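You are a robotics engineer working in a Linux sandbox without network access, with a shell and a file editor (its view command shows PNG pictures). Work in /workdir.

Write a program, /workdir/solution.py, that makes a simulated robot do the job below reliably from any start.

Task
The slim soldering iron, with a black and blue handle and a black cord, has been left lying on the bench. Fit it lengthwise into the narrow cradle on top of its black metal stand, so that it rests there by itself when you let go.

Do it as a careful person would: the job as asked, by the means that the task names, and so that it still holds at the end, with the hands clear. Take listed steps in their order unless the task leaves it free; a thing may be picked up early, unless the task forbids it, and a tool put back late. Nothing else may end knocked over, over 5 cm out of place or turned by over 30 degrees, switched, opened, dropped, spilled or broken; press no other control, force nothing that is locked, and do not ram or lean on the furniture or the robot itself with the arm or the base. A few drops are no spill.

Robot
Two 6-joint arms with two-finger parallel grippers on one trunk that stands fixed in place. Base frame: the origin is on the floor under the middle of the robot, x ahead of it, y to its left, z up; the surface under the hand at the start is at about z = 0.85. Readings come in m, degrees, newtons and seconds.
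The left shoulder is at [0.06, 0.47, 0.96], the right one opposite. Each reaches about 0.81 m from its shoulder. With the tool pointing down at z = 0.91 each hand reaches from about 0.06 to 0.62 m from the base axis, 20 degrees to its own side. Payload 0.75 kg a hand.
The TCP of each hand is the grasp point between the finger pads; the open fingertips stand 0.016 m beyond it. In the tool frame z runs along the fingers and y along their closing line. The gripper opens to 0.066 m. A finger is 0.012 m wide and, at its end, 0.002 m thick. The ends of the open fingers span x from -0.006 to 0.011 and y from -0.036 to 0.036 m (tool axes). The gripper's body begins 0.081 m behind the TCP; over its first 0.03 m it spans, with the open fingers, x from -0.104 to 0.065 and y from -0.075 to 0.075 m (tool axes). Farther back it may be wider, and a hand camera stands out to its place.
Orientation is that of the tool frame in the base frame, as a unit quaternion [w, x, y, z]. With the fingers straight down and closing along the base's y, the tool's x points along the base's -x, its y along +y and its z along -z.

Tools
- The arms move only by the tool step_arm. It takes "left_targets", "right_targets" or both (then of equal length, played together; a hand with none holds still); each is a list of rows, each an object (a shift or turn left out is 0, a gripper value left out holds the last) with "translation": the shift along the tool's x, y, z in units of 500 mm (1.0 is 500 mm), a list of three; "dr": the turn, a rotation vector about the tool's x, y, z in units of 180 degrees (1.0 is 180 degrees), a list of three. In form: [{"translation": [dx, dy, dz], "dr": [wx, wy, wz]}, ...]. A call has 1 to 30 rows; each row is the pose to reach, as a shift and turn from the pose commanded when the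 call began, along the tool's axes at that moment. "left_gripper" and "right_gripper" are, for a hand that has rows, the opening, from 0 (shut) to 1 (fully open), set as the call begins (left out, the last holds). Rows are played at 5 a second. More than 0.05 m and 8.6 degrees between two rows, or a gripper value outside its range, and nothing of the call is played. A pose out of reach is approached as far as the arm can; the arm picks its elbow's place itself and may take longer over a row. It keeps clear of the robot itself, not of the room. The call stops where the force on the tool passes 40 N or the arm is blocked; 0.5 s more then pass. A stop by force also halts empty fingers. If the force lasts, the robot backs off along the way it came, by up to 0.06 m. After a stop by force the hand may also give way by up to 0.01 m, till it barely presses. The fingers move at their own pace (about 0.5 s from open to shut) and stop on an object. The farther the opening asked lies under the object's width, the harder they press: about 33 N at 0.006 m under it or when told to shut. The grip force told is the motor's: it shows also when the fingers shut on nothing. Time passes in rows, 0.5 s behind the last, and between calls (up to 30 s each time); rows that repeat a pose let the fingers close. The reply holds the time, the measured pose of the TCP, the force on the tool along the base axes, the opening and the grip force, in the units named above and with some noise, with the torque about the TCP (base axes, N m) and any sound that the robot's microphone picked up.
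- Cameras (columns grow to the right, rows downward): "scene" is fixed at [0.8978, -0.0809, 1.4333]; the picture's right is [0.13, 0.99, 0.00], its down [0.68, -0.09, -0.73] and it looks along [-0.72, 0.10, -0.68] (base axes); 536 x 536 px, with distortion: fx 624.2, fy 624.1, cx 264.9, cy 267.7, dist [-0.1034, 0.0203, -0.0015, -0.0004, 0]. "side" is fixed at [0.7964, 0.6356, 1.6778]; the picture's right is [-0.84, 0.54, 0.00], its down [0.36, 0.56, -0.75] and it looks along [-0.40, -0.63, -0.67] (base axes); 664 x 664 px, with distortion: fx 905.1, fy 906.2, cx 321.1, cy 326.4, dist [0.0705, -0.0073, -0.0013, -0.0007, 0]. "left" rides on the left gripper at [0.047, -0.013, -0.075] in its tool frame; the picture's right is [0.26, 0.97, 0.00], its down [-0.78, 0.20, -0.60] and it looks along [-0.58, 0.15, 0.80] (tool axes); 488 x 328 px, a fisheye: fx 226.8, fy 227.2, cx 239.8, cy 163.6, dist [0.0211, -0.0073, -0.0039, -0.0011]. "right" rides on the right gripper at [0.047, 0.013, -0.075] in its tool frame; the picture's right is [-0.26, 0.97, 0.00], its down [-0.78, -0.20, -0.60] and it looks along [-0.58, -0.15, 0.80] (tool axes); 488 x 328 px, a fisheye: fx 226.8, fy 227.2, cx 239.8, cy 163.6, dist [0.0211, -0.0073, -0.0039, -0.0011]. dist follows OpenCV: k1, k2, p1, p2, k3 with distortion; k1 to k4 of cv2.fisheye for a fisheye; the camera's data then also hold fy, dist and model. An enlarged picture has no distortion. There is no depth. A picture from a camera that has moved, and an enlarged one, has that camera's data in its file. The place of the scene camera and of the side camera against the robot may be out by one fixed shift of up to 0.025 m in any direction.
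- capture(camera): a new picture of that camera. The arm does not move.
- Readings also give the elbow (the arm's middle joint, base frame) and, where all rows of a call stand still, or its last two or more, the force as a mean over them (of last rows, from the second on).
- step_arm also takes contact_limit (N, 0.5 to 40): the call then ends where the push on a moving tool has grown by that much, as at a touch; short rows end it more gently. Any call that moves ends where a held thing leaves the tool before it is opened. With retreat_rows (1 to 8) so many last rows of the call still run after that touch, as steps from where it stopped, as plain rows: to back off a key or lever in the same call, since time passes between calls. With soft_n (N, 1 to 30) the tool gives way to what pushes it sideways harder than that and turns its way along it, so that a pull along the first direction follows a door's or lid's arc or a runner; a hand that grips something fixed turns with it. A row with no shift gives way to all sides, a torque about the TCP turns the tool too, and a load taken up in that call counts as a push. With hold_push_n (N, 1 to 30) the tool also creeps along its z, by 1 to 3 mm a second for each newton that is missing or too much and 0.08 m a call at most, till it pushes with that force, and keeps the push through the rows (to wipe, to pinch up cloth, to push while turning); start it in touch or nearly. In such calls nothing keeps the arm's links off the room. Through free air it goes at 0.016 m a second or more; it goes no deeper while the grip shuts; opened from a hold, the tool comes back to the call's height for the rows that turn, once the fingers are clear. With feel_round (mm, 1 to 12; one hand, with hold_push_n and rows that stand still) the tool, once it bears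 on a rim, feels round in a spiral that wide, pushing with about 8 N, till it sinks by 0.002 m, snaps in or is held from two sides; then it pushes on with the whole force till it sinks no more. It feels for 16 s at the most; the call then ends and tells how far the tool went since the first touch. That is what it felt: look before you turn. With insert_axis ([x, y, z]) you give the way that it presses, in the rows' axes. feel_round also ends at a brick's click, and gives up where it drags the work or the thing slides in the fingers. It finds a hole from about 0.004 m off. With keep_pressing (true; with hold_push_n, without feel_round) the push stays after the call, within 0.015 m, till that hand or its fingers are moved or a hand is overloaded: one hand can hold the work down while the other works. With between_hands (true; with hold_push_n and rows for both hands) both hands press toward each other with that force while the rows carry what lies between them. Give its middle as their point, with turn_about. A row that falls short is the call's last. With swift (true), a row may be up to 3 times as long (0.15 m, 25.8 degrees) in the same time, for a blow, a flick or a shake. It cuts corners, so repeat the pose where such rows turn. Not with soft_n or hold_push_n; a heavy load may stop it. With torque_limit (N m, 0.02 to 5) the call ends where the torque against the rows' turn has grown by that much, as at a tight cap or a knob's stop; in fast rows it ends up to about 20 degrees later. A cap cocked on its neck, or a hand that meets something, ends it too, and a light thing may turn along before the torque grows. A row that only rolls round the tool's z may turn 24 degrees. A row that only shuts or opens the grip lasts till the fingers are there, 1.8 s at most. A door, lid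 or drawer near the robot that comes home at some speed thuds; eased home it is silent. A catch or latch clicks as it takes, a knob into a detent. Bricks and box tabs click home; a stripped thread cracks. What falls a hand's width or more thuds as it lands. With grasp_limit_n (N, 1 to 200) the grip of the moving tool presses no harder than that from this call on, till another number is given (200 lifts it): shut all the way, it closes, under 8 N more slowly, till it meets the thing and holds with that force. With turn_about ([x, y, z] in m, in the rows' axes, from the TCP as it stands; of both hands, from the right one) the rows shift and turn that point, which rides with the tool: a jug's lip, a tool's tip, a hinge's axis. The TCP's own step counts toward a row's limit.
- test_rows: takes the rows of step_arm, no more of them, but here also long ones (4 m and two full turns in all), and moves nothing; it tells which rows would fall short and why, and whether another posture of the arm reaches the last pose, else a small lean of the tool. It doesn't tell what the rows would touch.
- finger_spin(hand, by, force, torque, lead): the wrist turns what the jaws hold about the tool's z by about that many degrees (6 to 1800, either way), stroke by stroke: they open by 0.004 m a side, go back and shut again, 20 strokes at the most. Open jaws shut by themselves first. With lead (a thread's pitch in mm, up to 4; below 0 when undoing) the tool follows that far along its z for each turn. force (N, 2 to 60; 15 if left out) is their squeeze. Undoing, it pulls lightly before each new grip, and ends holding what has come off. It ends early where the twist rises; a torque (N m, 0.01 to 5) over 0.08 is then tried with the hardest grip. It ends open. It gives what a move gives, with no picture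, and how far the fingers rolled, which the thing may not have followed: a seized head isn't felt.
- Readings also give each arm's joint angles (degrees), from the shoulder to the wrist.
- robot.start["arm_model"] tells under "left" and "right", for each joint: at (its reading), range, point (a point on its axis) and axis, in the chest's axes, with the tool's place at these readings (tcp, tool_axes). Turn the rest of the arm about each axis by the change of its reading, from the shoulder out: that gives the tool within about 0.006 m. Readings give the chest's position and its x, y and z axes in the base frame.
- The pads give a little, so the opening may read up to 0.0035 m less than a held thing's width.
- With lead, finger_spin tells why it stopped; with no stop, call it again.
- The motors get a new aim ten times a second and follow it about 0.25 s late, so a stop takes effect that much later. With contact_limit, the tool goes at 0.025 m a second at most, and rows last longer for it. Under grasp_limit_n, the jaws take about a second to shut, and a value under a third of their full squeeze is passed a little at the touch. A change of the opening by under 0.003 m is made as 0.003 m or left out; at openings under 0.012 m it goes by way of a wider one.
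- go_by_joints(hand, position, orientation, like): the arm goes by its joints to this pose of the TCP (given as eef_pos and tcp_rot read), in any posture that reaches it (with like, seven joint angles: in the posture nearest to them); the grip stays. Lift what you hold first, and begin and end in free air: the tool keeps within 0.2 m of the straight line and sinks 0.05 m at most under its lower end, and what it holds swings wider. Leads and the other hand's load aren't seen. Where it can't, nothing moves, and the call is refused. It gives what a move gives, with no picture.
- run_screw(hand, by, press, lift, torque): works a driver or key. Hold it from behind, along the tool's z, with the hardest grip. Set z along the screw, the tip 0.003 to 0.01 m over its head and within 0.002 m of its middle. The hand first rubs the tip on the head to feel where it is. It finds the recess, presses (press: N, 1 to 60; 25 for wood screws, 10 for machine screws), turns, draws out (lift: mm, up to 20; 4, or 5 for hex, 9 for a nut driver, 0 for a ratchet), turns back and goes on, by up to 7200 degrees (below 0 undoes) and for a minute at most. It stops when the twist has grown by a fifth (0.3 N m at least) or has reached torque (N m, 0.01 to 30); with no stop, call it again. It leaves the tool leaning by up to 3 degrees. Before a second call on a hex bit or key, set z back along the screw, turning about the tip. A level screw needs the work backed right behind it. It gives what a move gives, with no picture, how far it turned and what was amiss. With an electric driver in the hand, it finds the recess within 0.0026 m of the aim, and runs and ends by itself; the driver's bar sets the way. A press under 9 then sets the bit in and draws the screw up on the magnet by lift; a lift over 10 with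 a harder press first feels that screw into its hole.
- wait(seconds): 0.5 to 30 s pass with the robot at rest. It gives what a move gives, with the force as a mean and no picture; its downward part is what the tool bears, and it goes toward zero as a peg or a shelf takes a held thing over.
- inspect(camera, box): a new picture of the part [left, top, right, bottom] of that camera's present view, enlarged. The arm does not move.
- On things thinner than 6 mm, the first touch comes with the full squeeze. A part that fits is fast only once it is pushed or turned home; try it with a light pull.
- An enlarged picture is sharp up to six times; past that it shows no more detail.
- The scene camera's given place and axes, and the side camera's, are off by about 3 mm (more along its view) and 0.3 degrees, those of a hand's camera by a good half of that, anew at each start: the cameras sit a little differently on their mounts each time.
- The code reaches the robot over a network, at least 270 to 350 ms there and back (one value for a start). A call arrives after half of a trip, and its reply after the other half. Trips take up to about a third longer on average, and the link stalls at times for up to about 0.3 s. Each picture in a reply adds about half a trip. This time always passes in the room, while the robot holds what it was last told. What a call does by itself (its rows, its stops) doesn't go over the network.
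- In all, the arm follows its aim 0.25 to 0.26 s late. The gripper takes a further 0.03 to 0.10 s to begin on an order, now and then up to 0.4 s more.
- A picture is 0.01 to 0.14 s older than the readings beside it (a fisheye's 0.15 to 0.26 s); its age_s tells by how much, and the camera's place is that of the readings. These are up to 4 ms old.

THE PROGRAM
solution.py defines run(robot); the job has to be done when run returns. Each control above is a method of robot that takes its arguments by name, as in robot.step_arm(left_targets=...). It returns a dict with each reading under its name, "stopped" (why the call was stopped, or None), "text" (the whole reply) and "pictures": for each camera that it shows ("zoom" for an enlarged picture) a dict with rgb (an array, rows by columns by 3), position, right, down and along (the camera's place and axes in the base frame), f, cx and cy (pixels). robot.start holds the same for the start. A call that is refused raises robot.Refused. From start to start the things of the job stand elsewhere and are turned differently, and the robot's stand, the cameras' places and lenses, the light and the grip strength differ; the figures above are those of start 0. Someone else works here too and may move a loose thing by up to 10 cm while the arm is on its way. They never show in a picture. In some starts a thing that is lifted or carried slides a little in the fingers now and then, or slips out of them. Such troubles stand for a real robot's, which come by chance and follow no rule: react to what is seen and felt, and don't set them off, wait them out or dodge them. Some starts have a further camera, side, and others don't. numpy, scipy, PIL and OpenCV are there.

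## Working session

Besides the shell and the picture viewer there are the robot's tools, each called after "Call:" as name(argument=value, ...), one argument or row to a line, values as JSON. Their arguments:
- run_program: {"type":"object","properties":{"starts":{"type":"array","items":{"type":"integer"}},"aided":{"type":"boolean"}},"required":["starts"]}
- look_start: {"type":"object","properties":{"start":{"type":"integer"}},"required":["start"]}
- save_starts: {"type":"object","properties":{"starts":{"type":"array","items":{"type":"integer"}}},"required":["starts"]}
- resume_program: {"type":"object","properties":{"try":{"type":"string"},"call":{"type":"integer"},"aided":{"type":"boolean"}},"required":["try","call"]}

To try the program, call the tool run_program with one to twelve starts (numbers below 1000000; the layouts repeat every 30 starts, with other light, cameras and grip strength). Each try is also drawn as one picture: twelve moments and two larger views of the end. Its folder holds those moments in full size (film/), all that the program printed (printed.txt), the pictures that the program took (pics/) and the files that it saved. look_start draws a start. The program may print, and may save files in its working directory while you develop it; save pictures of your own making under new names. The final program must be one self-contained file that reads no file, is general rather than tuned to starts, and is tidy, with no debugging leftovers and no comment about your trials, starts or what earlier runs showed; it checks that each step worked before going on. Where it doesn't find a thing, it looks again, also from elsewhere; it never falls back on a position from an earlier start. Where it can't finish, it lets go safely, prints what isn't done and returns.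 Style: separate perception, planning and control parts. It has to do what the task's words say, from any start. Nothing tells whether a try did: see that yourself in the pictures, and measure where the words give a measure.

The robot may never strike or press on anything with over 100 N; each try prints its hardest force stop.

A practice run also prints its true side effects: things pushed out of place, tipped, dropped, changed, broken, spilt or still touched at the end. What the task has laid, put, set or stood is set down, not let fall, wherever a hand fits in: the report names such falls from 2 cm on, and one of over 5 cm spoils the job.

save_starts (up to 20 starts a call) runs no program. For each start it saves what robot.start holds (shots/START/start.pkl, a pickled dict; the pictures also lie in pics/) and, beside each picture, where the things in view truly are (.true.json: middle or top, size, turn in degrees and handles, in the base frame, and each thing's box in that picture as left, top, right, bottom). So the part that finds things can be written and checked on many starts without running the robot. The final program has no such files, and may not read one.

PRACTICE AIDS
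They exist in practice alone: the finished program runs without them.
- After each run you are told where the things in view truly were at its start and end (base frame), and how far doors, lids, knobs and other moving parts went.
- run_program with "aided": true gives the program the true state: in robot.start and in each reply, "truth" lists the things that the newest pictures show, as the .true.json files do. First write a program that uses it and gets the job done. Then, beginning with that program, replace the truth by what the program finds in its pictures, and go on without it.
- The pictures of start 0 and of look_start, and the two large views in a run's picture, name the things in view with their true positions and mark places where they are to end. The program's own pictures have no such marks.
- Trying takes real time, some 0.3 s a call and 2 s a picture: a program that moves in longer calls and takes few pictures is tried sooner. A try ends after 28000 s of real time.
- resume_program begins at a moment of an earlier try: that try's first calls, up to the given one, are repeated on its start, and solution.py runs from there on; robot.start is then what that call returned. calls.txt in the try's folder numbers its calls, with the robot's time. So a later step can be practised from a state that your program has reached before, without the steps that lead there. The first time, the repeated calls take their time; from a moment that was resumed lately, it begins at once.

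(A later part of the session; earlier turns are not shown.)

View /workdir/runs/035_start51003/film.png

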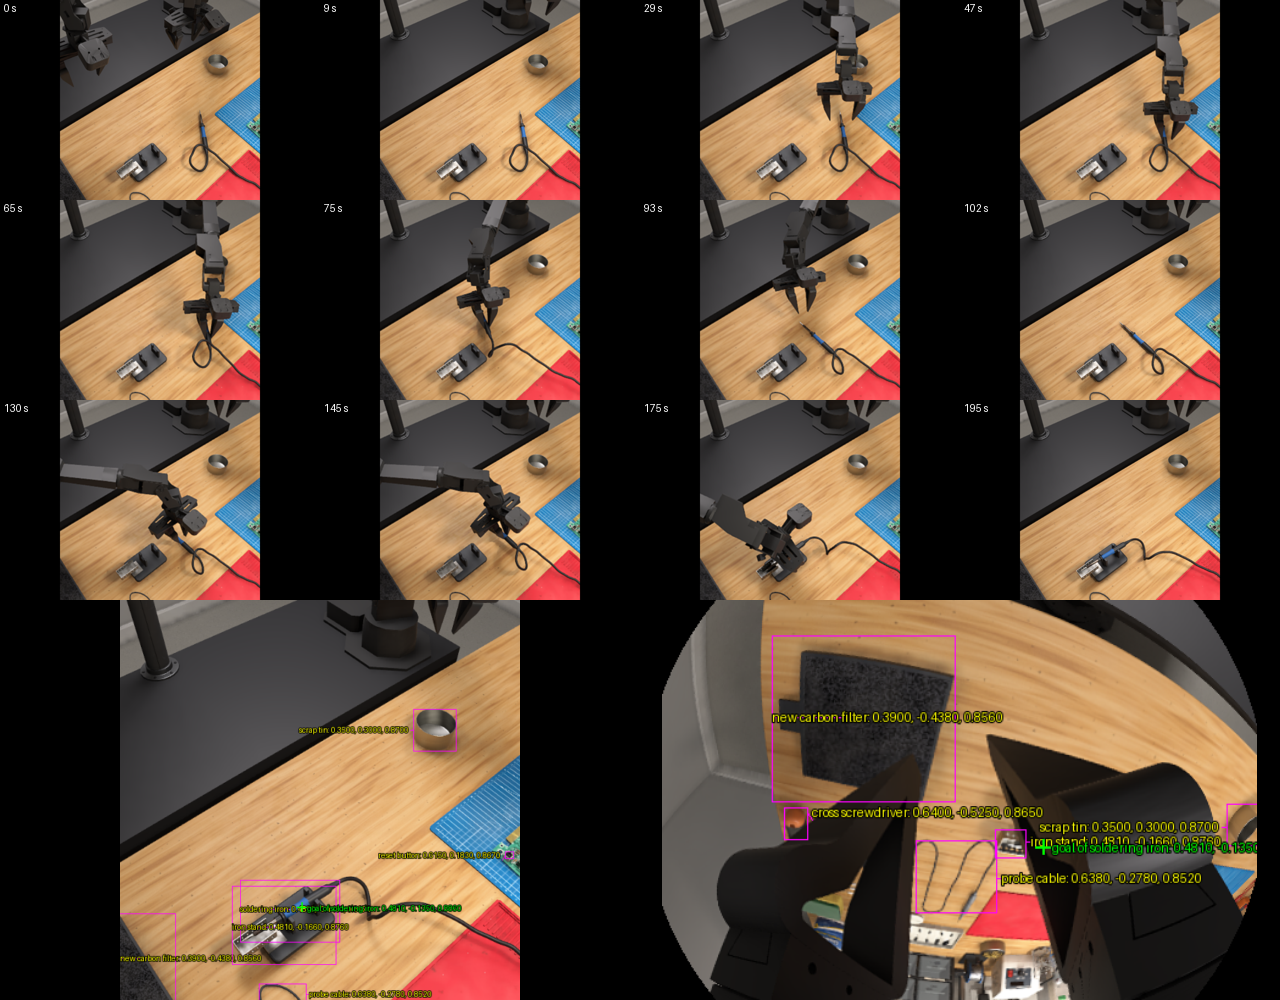

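View /workdir/runs/035_start328108/film.png

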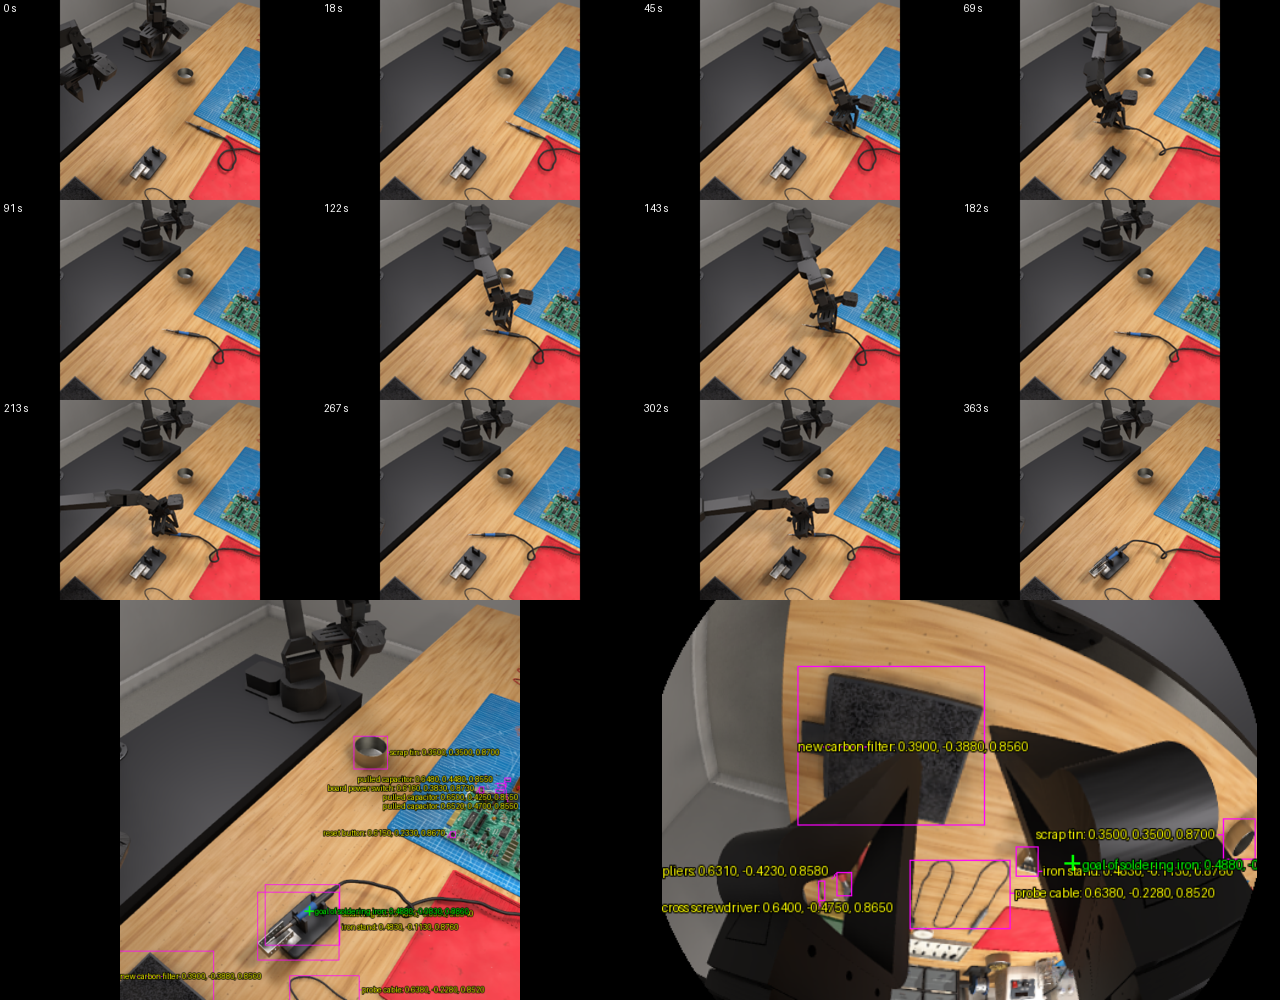

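```bash
cd /workdir && ls runs/035_start51003 runs/035_start51003/film; ls runs/035_start51003/pics | tail -12; for d in runs/035_*; do echo $d $(grep -c . $d/printed.txt) $(ls $d/pics | grep -c side); done; tail -5 runs/035_start51003/calls.txt | cut -c1-200
```

```text
runs/035_start51003:
calls.txt
film
film.png
pics
printed.txt
solution.py

runs/035_start51003/film:
00_0s.png
01_9s.png
02_29s.png
03_47s.png
04_65s.png
05_75s.png
06_93s.png
07_102s.png
08_130s.png
09_145s.png
10_175s.png
11_195s.png
127_right.json
127_right.png
132_zoom.json
132_zoom.png
133_zoom.json
133_zoom.png
134_right.json
134_right.png
136_zoom.json
136_zoom.png
137_zoom.json
137_zoom.png
runs/035_start106074 1 6
runs/035_start217105 1 6
runs/035_start328108 1 12
runs/035_start40021 1 8
runs/035_start439139 1 8
runs/035_start51003 1 8
runs/035_start550140 1 8
runs/035_start62016 1 10
runs/035_start661172 1 6
runs/035_start73028 1 6
runs/035_start84039 1 8
runs/035_start95051 1 8
110 186.1 s inspect
111 186.7 s capture
112 193.8 s step_arm
113 194.1 s inspect
114 194.7 s inspect
```

```bash
cd /workdir && cat > t_end.py <<'E'
import sys,glob,os
from PIL import Image,ImageDraw
ds=sorted(glob.glob(f'runs/{sys.argv[1]}_*'))
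S=330; cols=6
rows=(2*len(ds)+cols-1)//cols
M=Image.new('RGB',(cols*S,rows*S*2//3))
for k,d in enumerate(ds):
    z=sorted(glob.glob(d+'/pics/*_zoom.png'))[-2:]
    for j,f in enumerate(z):
        im=Image.open(f).convert('RGB'); w,h=im.size
        im=im.crop((w*.1,h*.233,w*.9,h*.767)).resize((S,S*2//3),Image.LANCZOS)
        ImageDraw.Draw(im).text((4,4),d.split('start')[1],fill=(255,255,255))
        i=2*k+j; M.paste(im,((i%cols)*S,(i//cols)*S*2//3))
M.save(f'end_{sys.argv[1]}.png')
E
python3 t_end.py 035
```

```text
(no output)
```

View /workdir/end_035.png

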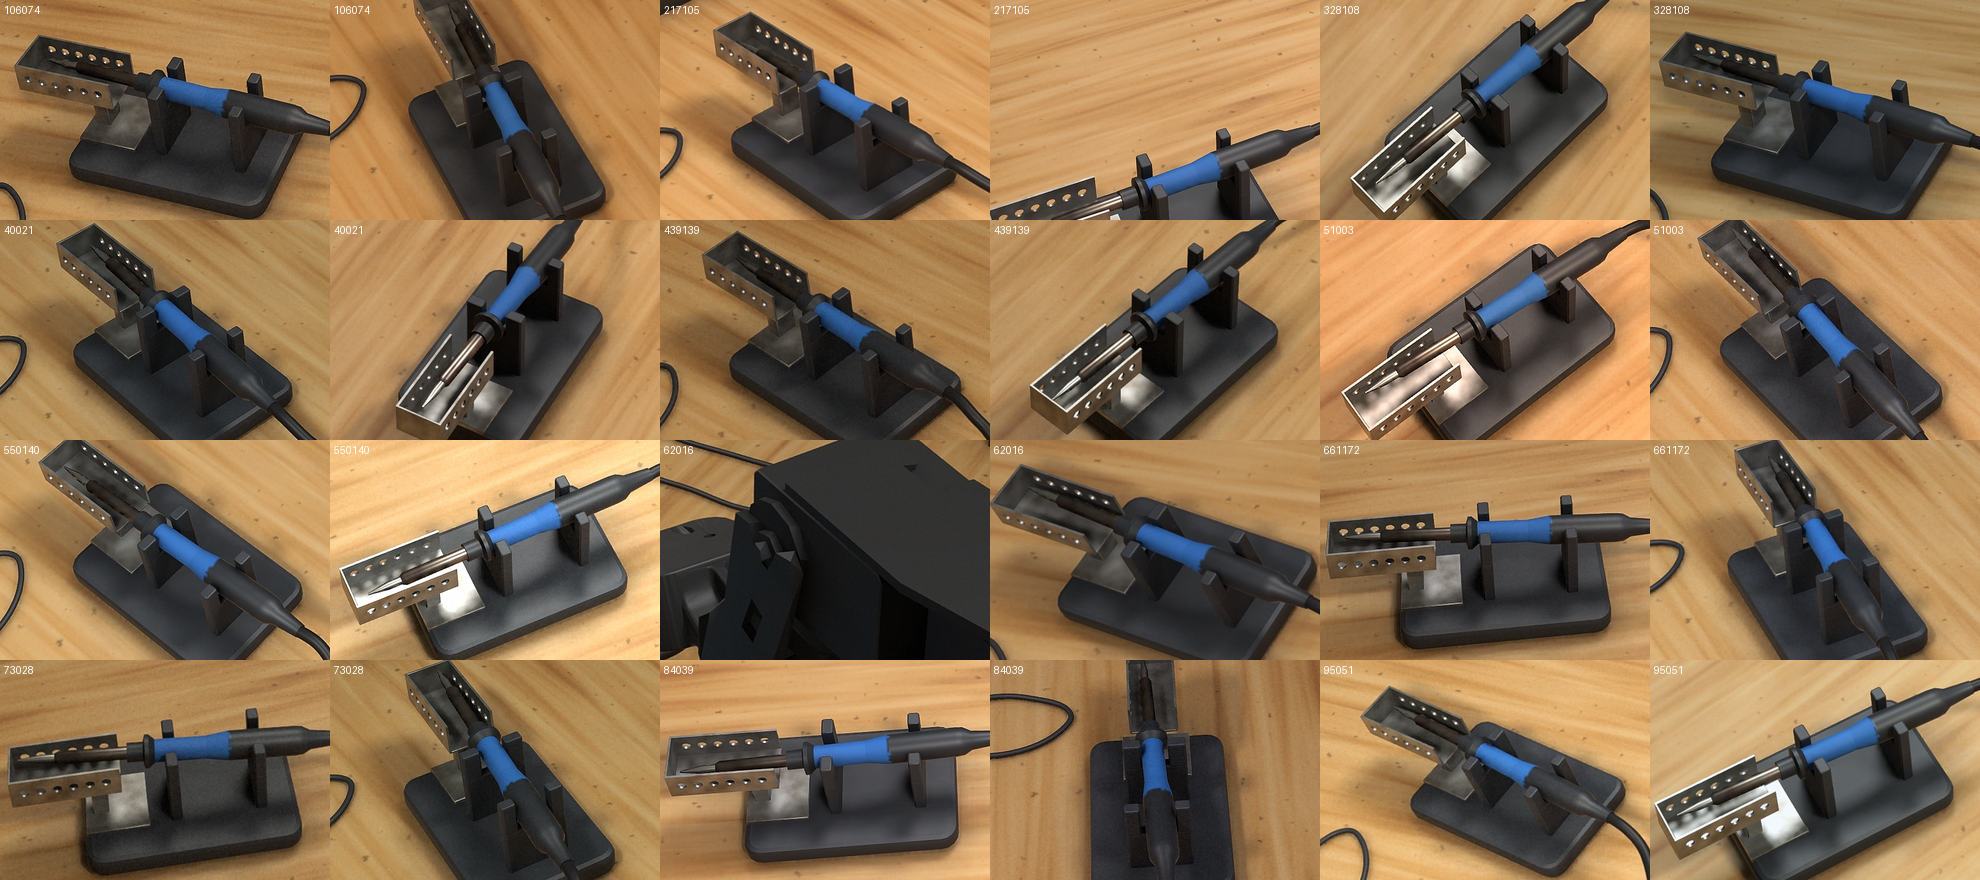

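Call:
run_program(
  starts=[3004,12005,21007,30010,45012,150013,270014,390015,480016],
)

```text
start 3004: the program ran to its end; ended at 196 s after 115 calls; force stops 0; side effects: none; picture: runs/036_start3004/film.png
truly, at the start (base frame, m): soldering iron middle [0.534, 0.024, 0.859], turned -174.0 degrees; iron cradle top [0.48, -0.086, 0.886], turned -90.0 degrees; iron stand middle [0.48, -0.117, 0.876], turned -90.0 degrees; scrap tin middle [0.35, 0.35, 0.87], turned -90.0 degrees; new carbon filter middle [0.39, -0.388, 0.856], turned 0.0 degrees; probe cable middle [0.639, -0.228, 0.852]; oscilloscope probe middle [0.726, -0.16, 0.855], turned 0.0 degrees; iron cord middle [0.743, 0.129, 0.869]; flux brush middle [0.648, -0.36, 0.86], turned 0.0 degrees
truly, at the end (base frame, m): soldering iron middle [0.483, -0.097, 0.894], turned -96.0 degrees; iron cradle top [0.484, -0.085, 0.886], turned -94.0 degrees; scrap tin middle [0.35, 0.35, 0.87], turned -90.0 degrees; new carbon filter middle [0.39, -0.388, 0.856], turned 0.0 degrees; iron stand middle [0.482, -0.115, 0.876], turned -94.0 degrees; pliers middle [0.631, -0.423, 0.858], turned 0.0 degrees; cross screwdriver middle [0.64, -0.475, 0.865], turned 0.0 degrees; probe cable middle [0.639, -0.228, 0.852]; flux brush middle [0.648, -0.36, 0.86], turned 0.0 degrees
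truly, parts that move: board power switch slides from 0 (shut) to 5 (open) mm: 0 at the start, 0 to 0 on the way, 0 at the end; reset button slides from 0 (shut) to 2 (open) mm: -0 at the start, -0 to -0 on the way, -0 at the end
The iron rests in its cradle.

start 12005: the program ran to its end; ended at 177 s after 107 calls; force stops 0; side effects: none; picture: runs/036_start12005/film.png
truly, at the start (base frame, m): soldering iron middle [0.553, 0.089, 0.859], turned -122.0 degrees; iron cradle top [0.48, -0.086, 0.886], turned -90.0 degrees; iron stand middle [0.48, -0.117, 0.876], turned -90.0 degrees; scrap tin middle [0.35, 0.35, 0.87], turned -90.0 degrees; new carbon filter middle [0.39, -0.388, 0.856], turned 0.0 degrees; probe cable middle [0.638, -0.228, 0.852]; reset button middle [0.615, 0.233, 0.867], slid to -0.0 (shut 0.0, open 0.002); oscilloscope probe middle [0.726, -0.16, 0.855], turned 0.0 degrees; board power switch middle [0.616, 0.383, 0.873], slid to 0.0 (shut 0.0, open 0.005); flux brush middle [0.648, -0.36, 0.86], turned 0.0 degrees; pulled capacitor middle [0.596, 0.418, 0.855], turned 105.0 degrees
truly, at the end (base frame, m): soldering iron middle [0.484, -0.096, 0.894], turned -98.0 degrees; iron cradle top [0.486, -0.084, 0.886], turned -96.0 degrees; scrap tin middle [0.35, 0.35, 0.87], turned -90.0 degrees; new carbon filter middle [0.39, -0.388, 0.856], turned 0.0 degrees; iron stand middle [0.483, -0.115, 0.876], turned -96.0 degrees; pulled capacitor middle [0.596, 0.418, 0.855], turned 105.0 degrees; board power switch middle [0.616, 0.383, 0.873], slid to 0.0 (shut 0.0, open 0.005); reset button middle [0.615, 0.233, 0.867], slid to -0.0 (shut 0.0, open 0.002); pulled capacitor middle [0.61, 0.449, 0.855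], turned -56.0 degrees; pliers middle [0.631, -0.423, 0.858], turned 0.0 degrees; pulled capacitor middle [0.621, 0.423, 0.855], turned 129.0 degrees; cross screwdriver middle [0.64, -0.475, 0.865], turned 0.0 degrees; pulled capacitor middle [0.628, 0.473, 0.855], turned -127.0 degrees; probe cable middle [0.638, -0.228, 0.852]; pulled capacitor middle [0.65, 0.425, 0.855], turned -154.0 degrees; pulled capacitor middle [0.648, 0.448, 0.855], turned -178.0 degrees
truly, parts that move: reset button slides from 0 (shut) to 2 (open) mm: -0 at the start, -0 to -0 on the way, -0 at the end; board power switch slides from 0 (shut) to 5 (open) mm: 0 at the start, 0 to 0 on the way, 0 at the end
The iron rests in its cradle.

start 21007: the program ran to its end; ended at 92 s after 60 calls; force stops 0; side effects: none; picture: runs/036_start21007/film.png
truly, at the start (base frame, m): soldering iron middle [0.449, 0.029, 0.859], turned -135.0 degrees; iron cradle top [0.48, -0.136, 0.886], turned -90.0 degrees; scrap tin middle [0.35, 0.3, 0.87], turned -90.0 degrees; iron stand middle [0.48, -0.167, 0.876], turned -90.0 degrees; reset button middle [0.615, 0.183, 0.867], slid to -0.0 (shut 0.0, open 0.002); new carbon filter middle [0.39, -0.438, 0.856], turned 0.0 degrees; probe cable middle [0.639, -0.278, 0.852]; iron cord middle [0.705, 0.109, 0.875]; circuit board middle [0.717, 0.256, 0.863], turned -90.0 degrees; oscilloscope probe middle [0.726, -0.21, 0.855], turned 0.0 degrees
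truly, at the end (base frame, m): soldering iron middle [0.484, -0.145, 0.895], turned -101.0 degrees; iron cradle top [0.486, -0.133, 0.886], turned -98.0 degrees; scrap tin middle [0.35, 0.3, 0.87], turned -90.0 degrees; new carbon filter middle [0.39, -0.438, 0.856], turned 0.0 degrees; iron stand middle [0.482, -0.163, 0.876], turned -98.0 degrees; pliers middle [0.631, -0.473, 0.858], turned 0.0 degrees; probe cable middle [0.639, -0.278, 0.852]; reset button middle [0.615, 0.183, 0.867], slid to -0.0 (shut 0.0, open 0.002); flux brush middle [0.648, -0.41, 0.86], turned 0.0 degrees; cross screwdriver middle [0.64, -0.525, 0.865], turned 0.0 degrees
truly, parts that move: reset button slides from 0 (shut) to 2 (open) mm: -0 at the start, -0 to -0 on the way, -0 at the end
The iron rests in its cradle.

start 30010: the program ran to its end; ended at 114 s after 72 calls; force stops 0; side effects: none; picture: runs/036_start30010/film.png
truly, at the start (base frame, m): soldering iron middle [0.447, 0.029, 0.859], turned -170.0 degrees; iron cradle top [0.48, -0.136, 0.886], turned -90.0 degrees; iron stand middle [0.48, -0.167, 0.876], turned -90.0 degrees; scrap tin middle [0.35, 0.3, 0.87], turned -90.0 degrees; new carbon filter middle [0.39, -0.438, 0.856], turned 0.0 degrees; probe cable middle [0.639, -0.278, 0.852]; oscilloscope probe middle [0.726, -0.21, 0.855], turned 0.0 degrees
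truly, at the end (base frame, m): soldering iron middle [0.482, -0.147, 0.895], turned -98.0 degrees; iron cradle top [0.484, -0.134, 0.886], turned -96.0 degrees; scrap tin middle [0.35, 0.3, 0.87], turned -90.0 degrees; new carbon filter middle [0.39, -0.438, 0.856], turned 0.0 degrees; iron stand middle [0.481, -0.165, 0.876], turned -96.0 degrees; pliers middle [0.631, -0.473, 0.858], turned 0.0 degrees; probe cable middle [0.639, -0.278, 0.852]; cross screwdriver middle [0.64, -0.525, 0.865], turned 0.0 degrees; flux brush middle [0.648, -0.41, 0.86], turned 0.0 degrees
truly, parts that move: board power switch slides from 0 (shut) to 5 (open) mm: 0 at the start, 0 to 0 on the way, 0 at the end
The iron rests in its cradle.

start 45012: the program ran to its end; ended at 194 s after 112 calls; force stops 0; side effects: none; picture: runs/036_start45012/film.png
truly, at the start (base frame, m): soldering iron middle [0.53, 0.101, 0.859], turned 78.0 degrees; iron cradle top [0.48, -0.036, 0.886], turned -90.0 degrees; iron stand middle [0.48, -0.067, 0.876], turned -90.0 degrees; scrap tin middle [0.35, 0.4, 0.87], turned -90.0 degrees; new carbon filter middle [0.39, -0.338, 0.856], turned 0.0 degrees; probe cable middle [0.638, -0.178, 0.852]; iron cord middle [0.697, 0.143, 0.871]
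truly, at the end (base frame, m): soldering iron middle [0.48, -0.049, 0.894], turned -93.0 degrees; iron cradle top [0.481, -0.036, 0.886], turned -91.0 degrees; scrap tin middle [0.35, 0.4, 0.87], turned -90.0 degrees; new carbon filter middle [0.39, -0.338, 0.856], turned 0.0 degrees; iron stand middle [0.48, -0.066, 0.876], turned -91.0 degrees; flux brush middle [0.648, -0.31, 0.86], turned 0.0 degrees
truly, parts that move: temperature dial turns from 0 (shut) to 270 (open) degrees: 0 at the start, 0 to 0 on the way, 0 at the end; board power switch slides from 0 (shut) to 5 (open) mm: 0 at the start, 0 to 0 on the way, 0 at the end; reset button slides from 0 (shut) to 2 (open) mm: -0 at the start, -0 to -0 on the way, -0 at the end
The iron rests in its cradle.

start 150013: the program ran to its end; ended at 110 s after 65 calls; force stops 0; side effects: none; picture: runs/036_start150013/film.png
truly, at the start (base frame, m): soldering iron middle [0.47, 0.027, 0.858], turned -43.0 degrees; iron cradle top [0.53, -0.086, 0.886], turned -90.0 degrees; iron stand middle [0.53, -0.117, 0.876], turned -90.0 degrees; scrap tin middle [0.4, 0.35, 0.87], turned -90.0 degrees; new carbon filter middle [0.44, -0.388, 0.856], turned 0.0 degrees; iron cord middle [0.717, 0.14, 0.875]; probe cable middle [0.688, -0.228, 0.852]
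truly, at the end (base frame, m): soldering iron middle [0.532, -0.097, 0.894], turned -87.0 degrees; iron cradle top [0.531, -0.085, 0.886], turned -90.0 degrees; scrap tin middle [0.4, 0.35, 0.87], turned -90.0 degrees; new carbon filter middle [0.44, -0.388, 0.856], turned 0.0 degrees; iron stand middle [0.531, -0.115, 0.876], turned -90.0 degrees
truly, parts that move: reset button slides from 0 (shut) to 2 (open) mm: -0 at the start, -0 to -0 on the way, -0 at the end; board power switch slides from 0 (shut) to 5 (open) mm: 0 at the start, 0 to 0 on the way, 0 at the end
The iron rests in its cradle.

start 270014: the program ran to its end; ended at 196 s after 109 calls; force stops 0; side effects: none; picture: runs/036_start270014/film.png
truly, at the start (base frame, m): soldering iron middle [0.571, 0.076, 0.859], turned 71.0 degrees; iron cradle top [0.48, -0.036, 0.886], turned -90.0 degrees; iron stand middle [0.48, -0.067, 0.876], turned -90.0 degrees; scrap tin middle [0.35, 0.4, 0.87], turned -90.0 degrees; new carbon filter middle [0.39, -0.338, 0.856], turned 0.0 degrees; reset button middle [0.615, 0.283, 0.867], slid to -0.0 (shut 0.0, open 0.002); probe cable middle [0.638, -0.178, 0.852]
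truly, at the end (base frame, m): soldering iron middle [0.48, -0.048, 0.895], turned -93.0 degrees; iron cradle top [0.48, -0.036, 0.886], turned -90.0 degrees; scrap tin middle [0.35, 0.4, 0.87], turned -90.0 degrees; new carbon filter middle [0.39, -0.338, 0.856], turned 0.0 degrees; iron stand middle [0.48, -0.066, 0.876], turned -90.0 degrees; board power switch middle [0.616, 0.433, 0.873], slid to 0.0 (shut 0.0, open 0.005); pulled capacitor middle [0.596, 0.468, 0.855], turned 105.0 degrees; reset button middle [0.615, 0.283, 0.867], slid to -0.0 (shut 0.0, open 0.002); cross screwdriver middle [0.64, -0.425, 0.865], turned 0.0 degrees; pulled capacitor middle [0.61, 0.499, 0.855], turned -56.0 degrees; pulled capacitor middle [0.621, 0.473, 0.855], turned 129.0 degrees; flux brush middle [0.648, -0.31, 0.86], turned 0.0 degrees; probe cable middle [0.638, -0.178, 0.852]; pulled capacitor middle [0.628, 0.523, 0.855], turned -127.0 degrees; pulled capacitor middle [0.65, 0.475, 0.855], turned -154.0 degrees; pulled capacitor middle [0.648, 0.498, 0.855], turned -178.0 degrees
truly, parts that move: reset button slides from 0 (shut) to 2 (open) mm: -0 at the start, -0 to -0 on the way, -0 at the end; board power switch slides from 0 (shut) to 5 (open) mm: 0 at the start, 0 to 0 on the way, 0 at the end
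The iron rests in its cradle.

start 390015: the program ran to its end; ended at 186 s after 110 calls; force stops 0; side effects: none; picture: runs/036_start390015/film.png
truly, at the start (base frame, m): soldering iron middle [0.574, 0.034, 0.859], turned -84.0 degrees; iron cradle top [0.48, -0.086, 0.886], turned -90.0 degrees; iron stand middle [0.48, -0.117, 0.876], turned -90.0 degrees; scrap tin middle [0.35, 0.35, 0.87], turned -90.0 degrees; new carbon filter middle [0.39, -0.388, 0.856], turned 0.0 degrees; reset button middle [0.615, 0.233, 0.867], slid to -0.0 (shut 0.0, open 0.002)
truly, at the end (base frame, m): soldering iron middle [0.482, -0.096, 0.895], turned -94.0 degrees; iron cradle top [0.483, -0.084, 0.886], turned -92.0 degrees; scrap tin middle [0.35, 0.35, 0.87], turned -90.0 degrees; new carbon filter middle [0.39, -0.388, 0.856], turned 0.0 degrees; iron stand middle [0.482, -0.114, 0.876], turned -92.0 degrees; pulled capacitor middle [0.596, 0.418, 0.855], turned 105.0 degrees; board power switch middle [0.616, 0.383, 0.873], slid to 0.0 (shut 0.0, open 0.005); pliers middle [0.631, -0.423, 0.858], turned 0.0 degrees; reset button middle [0.615, 0.233, 0.867], slid to -0.0 (shut 0.0, open 0.002); pulled capacitor middle [0.61, 0.449, 0.855], turned -56.0 degrees; pulled capacitor middle [0.621, 0.423, 0.855], turned 129.0 degrees; probe cable middle [0.638, -0.228, 0.852]
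truly, parts that move: reset button slides from 0 (shut) to 2 (open) mm: -0 at the start, -0 to -0 on the way, -0 at the end; board power switch slides from 0 (shut) to 5 (open) mm: 0 at the start, 0 to 0 on the way, 0 at the end
The iron rests in its cradle.

start 480016: the program ran to its end; ended at 97 s after 60 calls; force stops 0; side effects: none; picture: runs/036_start480016/film.png
truly, at the start (base frame, m): soldering iron middle [0.433, -0.029, 0.859], turned -159.0 degrees; iron cradle top [0.48, -0.136, 0.886], turned -90.0 degrees; iron stand middle [0.48, -0.167, 0.876], turned -90.0 degrees; new carbon filter middle [0.39, -0.438, 0.856], turned 0.0 degrees; scrap tin middle [0.35, 0.3, 0.87], turned -90.0 degrees; probe cable middle [0.639, -0.278, 0.852]; reset button middle [0.615, 0.183, 0.867], slid to -0.0 (shut 0.0, open 0.002); oscilloscope probe middle [0.726, -0.21, 0.855], turned 0.0 degrees; flux brush middle [0.648, -0.41, 0.86], turned 0.0 degrees; pliers middle [0.631, -0.473, 0.858], turned 0.0 degrees; iron cord middle [0.72, 0.088, 0.868]; cross screwdriver middle [0.64, -0.525, 0.865], turned 0.0 degrees; board power switch middle [0.616, 0.333, 0.873], slid to 0.0 (shut 0.0, open 0.005); probe plug middle [0.763, -0.34, 0.857], turned -90.0 degrees; solder wick spool middle [0.8, -0.305, 0.854], turned -90.0 degrees; pulled capacitor middle [0.621, 0.373, 0.855], turned 129.0 degrees
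truly, at the end (base frame, m): soldering iron middle [0.48, -0.148, 0.894], turned -93.0 degrees; iron cradle top [0.481, -0.136, 0.886], turned -91.0 degrees; scrap tin middle [0.35, 0.3, 0.87], turned -90.0 degrees; new carbon filter middle [0.39, -0.438, 0.856], turned 0.0 degrees; iron stand middle [0.48, -0.166, 0.876], turned -91.0 degrees; pulled capacitor middle [0.596, 0.368, 0.855], turned 105.0 degrees; board power switch middle [0.616, 0.333, 0.873], slid to 0.0 (shut 0.0, open 0.005); pulled capacitor middle [0.61, 0.399, 0.855], turned -56.0 degrees; pulled capacitor middle [0.621, 0.373, 0.855], turned 129.0 degrees; pulled capacitor middle [0.628, 0.423, 0.855], turned -127.0 degrees; reset button middle [0.615, 0.183, 0.867], slid to -0.0 (shut 0.0, open 0.002); pliers middle [0.631, -0.473, 0.858], turned 0.0 degrees; pulled capacitor middle [0.65, 0.375, 0.855], turned -154.0 degrees; pulled capacitor middle [0.648, 0.398, 0.855], turned -178.0 degrees; probe cable middle [0.639, -0.278, 0.852]; pulled capacitor middle [0.652, 0.421, 0.855], turned -131.0 degrees
truly, parts that move: reset button slides from 0 (shut) to 2 (open) mm: -0 at the start, -0 to -0 on the way, -0 at the end; board power switch slides from 0 (shut) to 5 (open) mm: 0 at the start, 0 to 0 on the way, 0 at the end
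The iron rests in its cradle.
```

Call:
run_program(
  starts=[570017,690018,720019,810020,870021,900022,930023,960026,990027],
)

```text
start 570017: the program ran to its end; ended at 212 s after 117 calls; force stops 0; side effects: none; picture: runs/037_start570017/film.png
truly, at the start (base frame, m): soldering iron middle [0.647, -0.098, 0.859], turned 60.0 degrees; iron cradle top [0.53, -0.136, 0.886], turned -90.0 degrees; new carbon filter middle [0.44, -0.438, 0.856], turned 0.0 degrees; iron stand middle [0.53, -0.167, 0.876], turned -90.0 degrees; scrap tin middle [0.4, 0.3, 0.87], turned -90.0 degrees; probe cable middle [0.688, -0.278, 0.852]
truly, at the end (base frame, m): soldering iron middle [0.529, -0.156, 0.894], turned -90.0 degrees; iron cradle top [0.53, -0.136, 0.886], turned -90.0 degrees; scrap tin middle [0.4, 0.3, 0.87], turned -90.0 degrees; new carbon filter middle [0.44, -0.438, 0.856], turned 0.0 degrees; iron stand middle [0.53, -0.166, 0.876], turned -90.0 degrees
truly, parts that move: reset button slides from 0 (shut) to 2 (open) mm: -0 at the start, -0 to -0 on the way, -0 at the end; board power switch slides from 0 (shut) to 5 (open) mm: 0 at the start, 0 to 0 on the way, 0 at the end
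The iron rests in its cradle.

start 690018: the program ran to its end; ended at 194 s after 113 calls; force stops 0; side effects: none; picture: runs/037_start690018/film.png
truly, at the start (base frame, m): soldering iron middle [0.617, 0.03, 0.859], turned -77.0 degrees; iron cradle top [0.48, -0.086, 0.886], turned -90.0 degrees; iron stand middle [0.48, -0.117, 0.876], turned -90.0 degrees; new carbon filter middle [0.39, -0.388, 0.856], turned 0.0 degrees; scrap tin middle [0.35, 0.35, 0.87], turned -90.0 degrees; pulled capacitor middle [0.61, 0.449, 0.855], turned -56.0 degrees; meter lead middle [0.61, 0.964, 0.854]; pulled capacitor middle [0.628, 0.473, 0.855], turned -127.0 degrees; meter probe middle [0.681, 0.913, 0.855], turned 0.0 degrees
truly, at the end (base frame, m): soldering iron middle [0.482, -0.097, 0.895], turned -96.0 degrees; iron cradle top [0.483, -0.085, 0.886], turned -94.0 degrees; scrap tin middle [0.35, 0.35, 0.87], turned -90.0 degrees; new carbon filter middle [0.39, -0.388, 0.856], turned 0.0 degrees; iron stand middle [0.481, -0.115, 0.876], turned -94.0 degrees; pulled capacitor middle [0.596, 0.418, 0.855], turned 105.0 degrees; board power switch middle [0.616, 0.383, 0.873], slid to 0.0 (shut 0.0, open 0.005); pulled capacitor middle [0.61, 0.449, 0.855], turned -56.0 degrees; reset button middle [0.615, 0.233, 0.867], slid to -0.0 (shut 0.0, open 0.002); pliers middle [0.631, -0.423, 0.858], turned 0.0 degrees; pulled capacitor middle [0.621, 0.423, 0.855], turned 129.0 degrees; cross screwdriver middle [0.64, -0.475, 0.865], turned 0.0 degrees; pulled capacitor middle [0.628, 0.473, 0.855], turned -127.0 degrees; probe cable middle [0.639, -0.228, 0.852]; flux brush middle [0.648, -0.36, 0.86], turned 0.0 degrees; pulled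 capacitor middle [0.65, 0.425, 0.855], turned -154.0 degrees
truly, parts that move: board power switch slides from 0 (shut) to 5 (open) mm: 0 at the start, 0 to 0 on the way, 0 at the end; reset button slides from 0 (shut) to 2 (open) mm: -0 at the start, -0 to -0 on the way, -0 at the end
The iron rests in its cradle.

start 720019: the program ran to its end; ended at 109 s after 64 calls; force stops 0; side effects: none; picture: runs/037_start720019/film.png
truly, at the start (base frame, m): soldering iron middle [0.511, 0.0, 0.859], turned 164.0 degrees; iron cradle top [0.53, -0.136, 0.886], turned -90.0 degrees; scrap tin middle [0.4, 0.3, 0.87], turned -90.0 degrees; iron stand middle [0.53, -0.167, 0.876], turned -90.0 degrees; new carbon filter middle [0.44, -0.438, 0.856], turned 0.0 degrees; probe cable middle [0.688, -0.278, 0.852]
truly, at the end (base frame, m): soldering iron middle [0.531, -0.148, 0.894], turned -94.0 degrees; iron cradle top [0.531, -0.136, 0.886], turned -91.0 degrees; scrap tin middle [0.4, 0.3, 0.87], turned -90.0 degrees; new carbon filter middle [0.44, -0.438, 0.856], turned 0.0 degrees; iron stand middle [0.531, -0.166, 0.876], turned -91.0 degrees
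truly, parts that move: reset button slides from 0 (shut) to 2 (open) mm: -0 at the start, -0 to -0 on the way, -0 at the end; board power switch slides from 0 (shut) to 5 (open) mm: 0 at the start, 0 to 0 on the way, 0 at the end
The iron rests in its cradle.

start 810020: the program ran to its end; ended at 205 s after 115 calls; force stops 0; side effects: none; picture: runs/037_start810020/film.png
truly, at the start (base frame, m): soldering iron middle [0.569, 0.087, 0.859], turned 132.0 degrees; iron cradle top [0.48, -0.086, 0.886], turned -90.0 degrees; iron stand middle [0.48, -0.117, 0.876], turned -90.0 degrees; new carbon filter middle [0.39, -0.388, 0.856], turned 0.0 degrees; scrap tin middle [0.35, 0.35, 0.87], turned -90.0 degrees; pulled capacitor middle [0.61, 0.449, 0.855], turned -56.0 degrees; pulled capacitor middle [0.628, 0.473, 0.855], turned -127.0 degrees; meter lead middle [0.61, 0.964, 0.854]
truly, at the end (base frame, m): soldering iron middle [0.481, -0.095, 0.897], turned -101.0 degrees; iron cradle top [0.484, -0.083, 0.886], turned -99.0 degrees; scrap tin middle [0.35, 0.35, 0.87], turned -90.0 degrees; new carbon filter middle [0.39, -0.388, 0.856], turned 0.0 degrees; iron stand middle [0.479, -0.113, 0.876], turned -99.0 degrees; pulled capacitor middle [0.596, 0.418, 0.855], turned 105.0 degrees; board power switch middle [0.616, 0.383, 0.873], slid to 0.0 (shut 0.0, open 0.005); reset button middle [0.615, 0.233, 0.867], slid to -0.0 (shut 0.0, open 0.002); pulled capacitor middle [0.61, 0.449, 0.855], turned -56.0 degrees; pliers middle [0.631, -0.423, 0.858], turned 0.0 degrees; pulled capacitor middle [0.621, 0.423, 0.855], turned 129.0 degrees; cross screwdriver middle [0.64, -0.475, 0.865], turned 0.0 degrees; probe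 cable middle [0.639, -0.228, 0.852]; pulled capacitor middle [0.628, 0.473, 0.855], turned -127.0 degrees; flux brush middle [0.648, -0.36, 0.86], turned 0.0 degrees; pulled capacitor middle [0.65, 0.425, 0.855], turned -154.0 degrees
truly, parts that move: board power switch slides from 0 (shut) to 5 (open) mm: 0 at the start, 0 to 0 on the way, 0 at the end; reset button slides from 0 (shut) to 2 (open) mm: -0 at the start, -0 to -0 on the way, -0 at the end; top tool unit drawer slides from 0 (shut) to 465 (open) mm: 0 at the start, 0 to 0 on the way, 0 at the end
The iron rests in its cradle.

start 870021: the program ran to its end; ended at 111 s after 65 calls; force stops 0; side effects: none; picture: runs/037_start870021/film.png
truly, at the start (base frame, m): soldering iron middle [0.584, -0.098, 0.859], turned 73.0 degrees; iron cradle top [0.48, -0.136, 0.886], turned -90.0 degrees; iron stand middle [0.48, -0.167, 0.876], turned -90.0 degrees; scrap tin middle [0.35, 0.3, 0.87], turned -90.0 degrees; new carbon filter middle [0.39, -0.438, 0.856], turned 0.0 degrees; probe cable middle [0.639, -0.278, 0.852]; flux brush middle [0.648, -0.41, 0.86], turned 0.0 degrees; oscilloscope probe middle [0.726, -0.21, 0.855], turned 0.0 degrees; pliers middle [0.631, -0.473, 0.858], turned 0.0 degrees; circuit board middle [0.717, 0.256, 0.863], turned -90.0 degrees; soldering mat middle [0.752, -0.029, 0.852], turned -90.0 degrees
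truly, at the end (base frame, m): soldering iron middle [0.479, -0.15, 0.894], turned -90.0 degrees; iron cradle top [0.48, -0.135, 0.886], turned -90.0 degrees; scrap tin middle [0.35, 0.3, 0.87], turned -90.0 degrees; new carbon filter middle [0.39, -0.438, 0.856], turned 0.0 degrees; iron stand middle [0.48, -0.166, 0.876], turned -90.0 degrees; probe cable middle [0.639, -0.278, 0.852]; pliers middle [0.631, -0.473, 0.858], turned 0.0 degrees; flux brush middle [0.648, -0.41, 0.86], turned 0.0 degrees; cross screwdriver middle [0.64, -0.525, 0.865], turned 0.0 degrees
truly, parts that move: board power switch slides from 0 (shut) to 5 (open) mm: 0 at the start, 0 to 0 on the way, 0 at the end
The iron rests in its cradle.

start 900022: the program ran to its end; ended at 203 s after 116 calls; force stops 0; side effects: none; picture: runs/037_start900022/film.png
truly, at the start (base frame, m): soldering iron middle [0.464, 0.114, 0.858], turned -16.0 degrees; iron cradle top [0.48, -0.086, 0.886], turned -90.0 degrees; iron stand middle [0.48, -0.117, 0.876], turned -90.0 degrees; scrap tin middle [0.35, 0.35, 0.87], turned -90.0 degrees; new carbon filter middle [0.39, -0.388, 0.856], turned 0.0 degrees; reset button middle [0.615, 0.233, 0.867], slid to -0.0 (shut 0.0, open 0.002)
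truly, at the end (base frame, m): soldering iron middle [0.481, -0.098, 0.894], turned -87.0 degrees; iron cradle top [0.481, -0.085, 0.886], turned -90.0 degrees; scrap tin middle [0.35, 0.35, 0.87], turned -90.0 degrees; new carbon filter middle [0.39, -0.388, 0.856], turned 0.0 degrees; iron stand middle [0.481, -0.116, 0.876], turned -90.0 degrees; reset button middle [0.615, 0.233, 0.867], slid to -0.0 (shut 0.0, open 0.002); pliers middle [0.631, -0.423, 0.858], turned 0.0 degrees; probe cable middle [0.639, -0.228, 0.852]
truly, parts that move: reset button slides from 0 (shut) to 2 (open) mm: -0 at the start, -0 to -0 on the way, -0 at the end; board power switch slides from 0 (shut) to 5 (open) mm: 0 at the start, 0 to 0 on the way, 0 at the end
The iron rests in its cradle.

start 930023: the program ran to its end; ended at 194 s after 114 calls; force stops 0; side effects: none; picture: runs/037_start930023/film.png
truly, at the start (base frame, m): soldering iron middle [0.497, 0.068, 0.859], turned 78.0 degrees; iron cradle top [0.53, -0.086, 0.886], turned -90.0 degrees; iron stand middle [0.53, -0.117, 0.876], turned -90.0 degrees; new carbon filter middle [0.44, -0.388, 0.856], turned 0.0 degrees; scrap tin middle [0.4, 0.35, 0.87], turned -90.0 degrees
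truly, at the end (base frame, m): soldering iron middle [0.53, -0.099, 0.895], turned -87.0 degrees; iron cradle top [0.53, -0.086, 0.886], turned -90.0 degrees; scrap tin middle [0.4, 0.35, 0.87], turned -90.0 degrees; new carbon filter middle [0.44, -0.388, 0.856], turned 0.0 degrees; iron stand middle [0.53, -0.117, 0.876], turned -90.0 degrees; pulled capacitor middle [0.646, 0.418, 0.855], turned 105.0 degrees; board power switch middle [0.666, 0.383, 0.873], slid to 0.0 (shut 0.0, open 0.005); reset button middle [0.665, 0.233, 0.867], slid to -0.0 (shut 0.0, open 0.002); pulled capacitor middle [0.66, 0.449, 0.855], turned -56.0 degrees; cross screwdriver middle [0.69, -0.475, 0.865], turned 0.0 degrees; pulled capacitor middle [0.671, 0.423, 0.855], turned 129.0 degrees
truly, parts that move: board power switch slides from 0 (shut) to 5 (open) mm: 0 at the start, 0 to 0 on the way, 0 at the end; reset button slides from 0 (shut) to 2 (open) mm: -0 at the start, -0 to -0 on the way, -0 at the end
The iron rests in its cradle.

start 960026: the program ran to its end; ended at 204 s after 116 calls; force stops 1, the hardest at 40 N; side effects: none; picture: runs/037_start960026/film.png
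truly, at the start (base frame, m): soldering iron middle [0.576, 0.041, 0.859], turned 130.0 degrees; iron cradle top [0.48, -0.086, 0.886], turned -90.0 degrees; iron stand middle [0.48, -0.117, 0.876], turned -90.0 degrees; scrap tin middle [0.35, 0.35, 0.87], turned -90.0 degrees; new carbon filter middle [0.39, -0.388, 0.856], turned 0.0 degrees; reset button middle [0.615, 0.233, 0.867], slid to -0.0 (shut 0.0, open 0.002)
truly, at the end (base frame, m): soldering iron middle [0.48, -0.101, 0.894], turned -93.0 degrees; iron cradle top [0.48, -0.086, 0.886], turned -90.0 degrees; scrap tin middle [0.35, 0.35, 0.87], turned -90.0 degrees; new carbon filter middle [0.39, -0.388, 0.856], turned 0.0 degrees; iron stand middle [0.48, -0.116, 0.876], turned -90.0 degrees; reset button middle [0.615, 0.233, 0.867], slid to -0.0 (shut 0.0, open 0.002); pliers middle [0.631, -0.423, 0.858], turned 0.0 degrees; cross screwdriver middle [0.64, -0.475, 0.865], turned 0.0 degrees; probe cable middle [0.639, -0.228, 0.852]; flux brush middle [0.648, -0.36, 0.86], turned 0.0 degrees
truly, parts that move: reset button slides from 0 (shut) to 2 (open) mm: -0 at the start, -0 to -0 on the way, -0 at the end
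The iron rests in its cradle.

start 990027: the program ran to its end; ended at 214 s after 121 calls; force stops 0; side effects: none; picture: runs/037_start990027/film.png
truly, at the start (base frame, m): soldering iron middle [0.434, 0.065, 0.859], turned 179.0 degrees; iron cradle top [0.48, -0.036, 0.886], turned -90.0 degrees; iron stand middle [0.48, -0.067, 0.876], turned -90.0 degrees; new carbon filter middle [0.39, -0.338, 0.856], turned 0.0 degrees; scrap tin middle [0.35, 0.4, 0.87], turned -90.0 degrees; probe cable middle [0.639, -0.178, 0.852]; reset button middle [0.615, 0.283, 0.867], slid to -0.0 (shut 0.0, open 0.002); flux brush middle [0.648, -0.31, 0.86], turned 0.0 degrees; pliers middle [0.631, -0.373, 0.858], turned 0.0 degrees; oscilloscope probe middle [0.726, -0.11, 0.855], turned 0.0 degrees; cross screwdriver middle [0.64, -0.425, 0.865], turned 0.0 degrees
truly, at the end (base frame, m): soldering iron middle [0.48, -0.048, 0.894], turned -93.0 degrees; iron cradle top [0.481, -0.036, 0.886], turned -91.0 degrees; scrap tin middle [0.35, 0.4, 0.87], turned -90.0 degrees; new carbon filter middle [0.39, -0.338, 0.856], turned 0.0 degrees; reset button middle [0.615, 0.283, 0.867], slid to -0.0 (shut 0.0, open 0.002); board power switch middle [0.616, 0.433, 0.873], slid to 0.0 (shut 0.0, open 0.005); pulled capacitor middle [0.596, 0.468, 0.855], turned 105.0 degrees; iron stand middle [0.48, -0.066, 0.876], turned -91.0 degrees; cross screwdriver middle [0.64, -0.425, 0.865], turned 0.0 degrees; pulled capacitor middle [0.61, 0.499, 0.855], turned -56.0 degrees; flux brush middle [0.648, -0.31, 0.86], turned 0.0 degrees; pulled capacitor middle [0.628, 0.523, 0.855], turned -127.0 degrees; probe cable middle [0.639, -0.178, 0.852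]; pulled capacitor middle [0.65, 0.475, 0.855], turned -154.0 degrees; pulled capacitor middle [0.648, 0.498, 0.855], turned -178.0 degrees; pulled capacitor middle [0.652, 0.521, 0.855], turned -131.0 degrees
truly, parts that move: reset button slides from 0 (shut) to 2 (open) mm: -0 at the start, -0 to -0 on the way, -0 at the end; board power switch slides from 0 (shut) to 5 (open) mm: 0 at the start, 0 to 0 on the way, 0 at the end
The iron rests in its cradle.
```

```bash
cd /workdir && python3 t_end.py 036 && python3 t_end.py 037 && grep -n -i "stop" runs/037_start960026/calls.txt | cut -c1-250; cat runs/037_start960026/printed.txt; ls runs/037_start960026/film; cmp solution.py runs/037_start990027/solution.py && cmp solution.py runs/035_start40021/solution.py && echo same; cat runs/03[567]_*/printed.txt | sort | uniq -c
```

```text
The iron rests in its cradle.
00_0s.png
01_10s.png
02_38s.png
03_50s.png
04_63s.png
05_80s.png
06_95s.png
07_120s.png
08_139s.png
09_155s.png
10_185s.png
11_204s.png
same
     30 The iron rests in its cradle.
```

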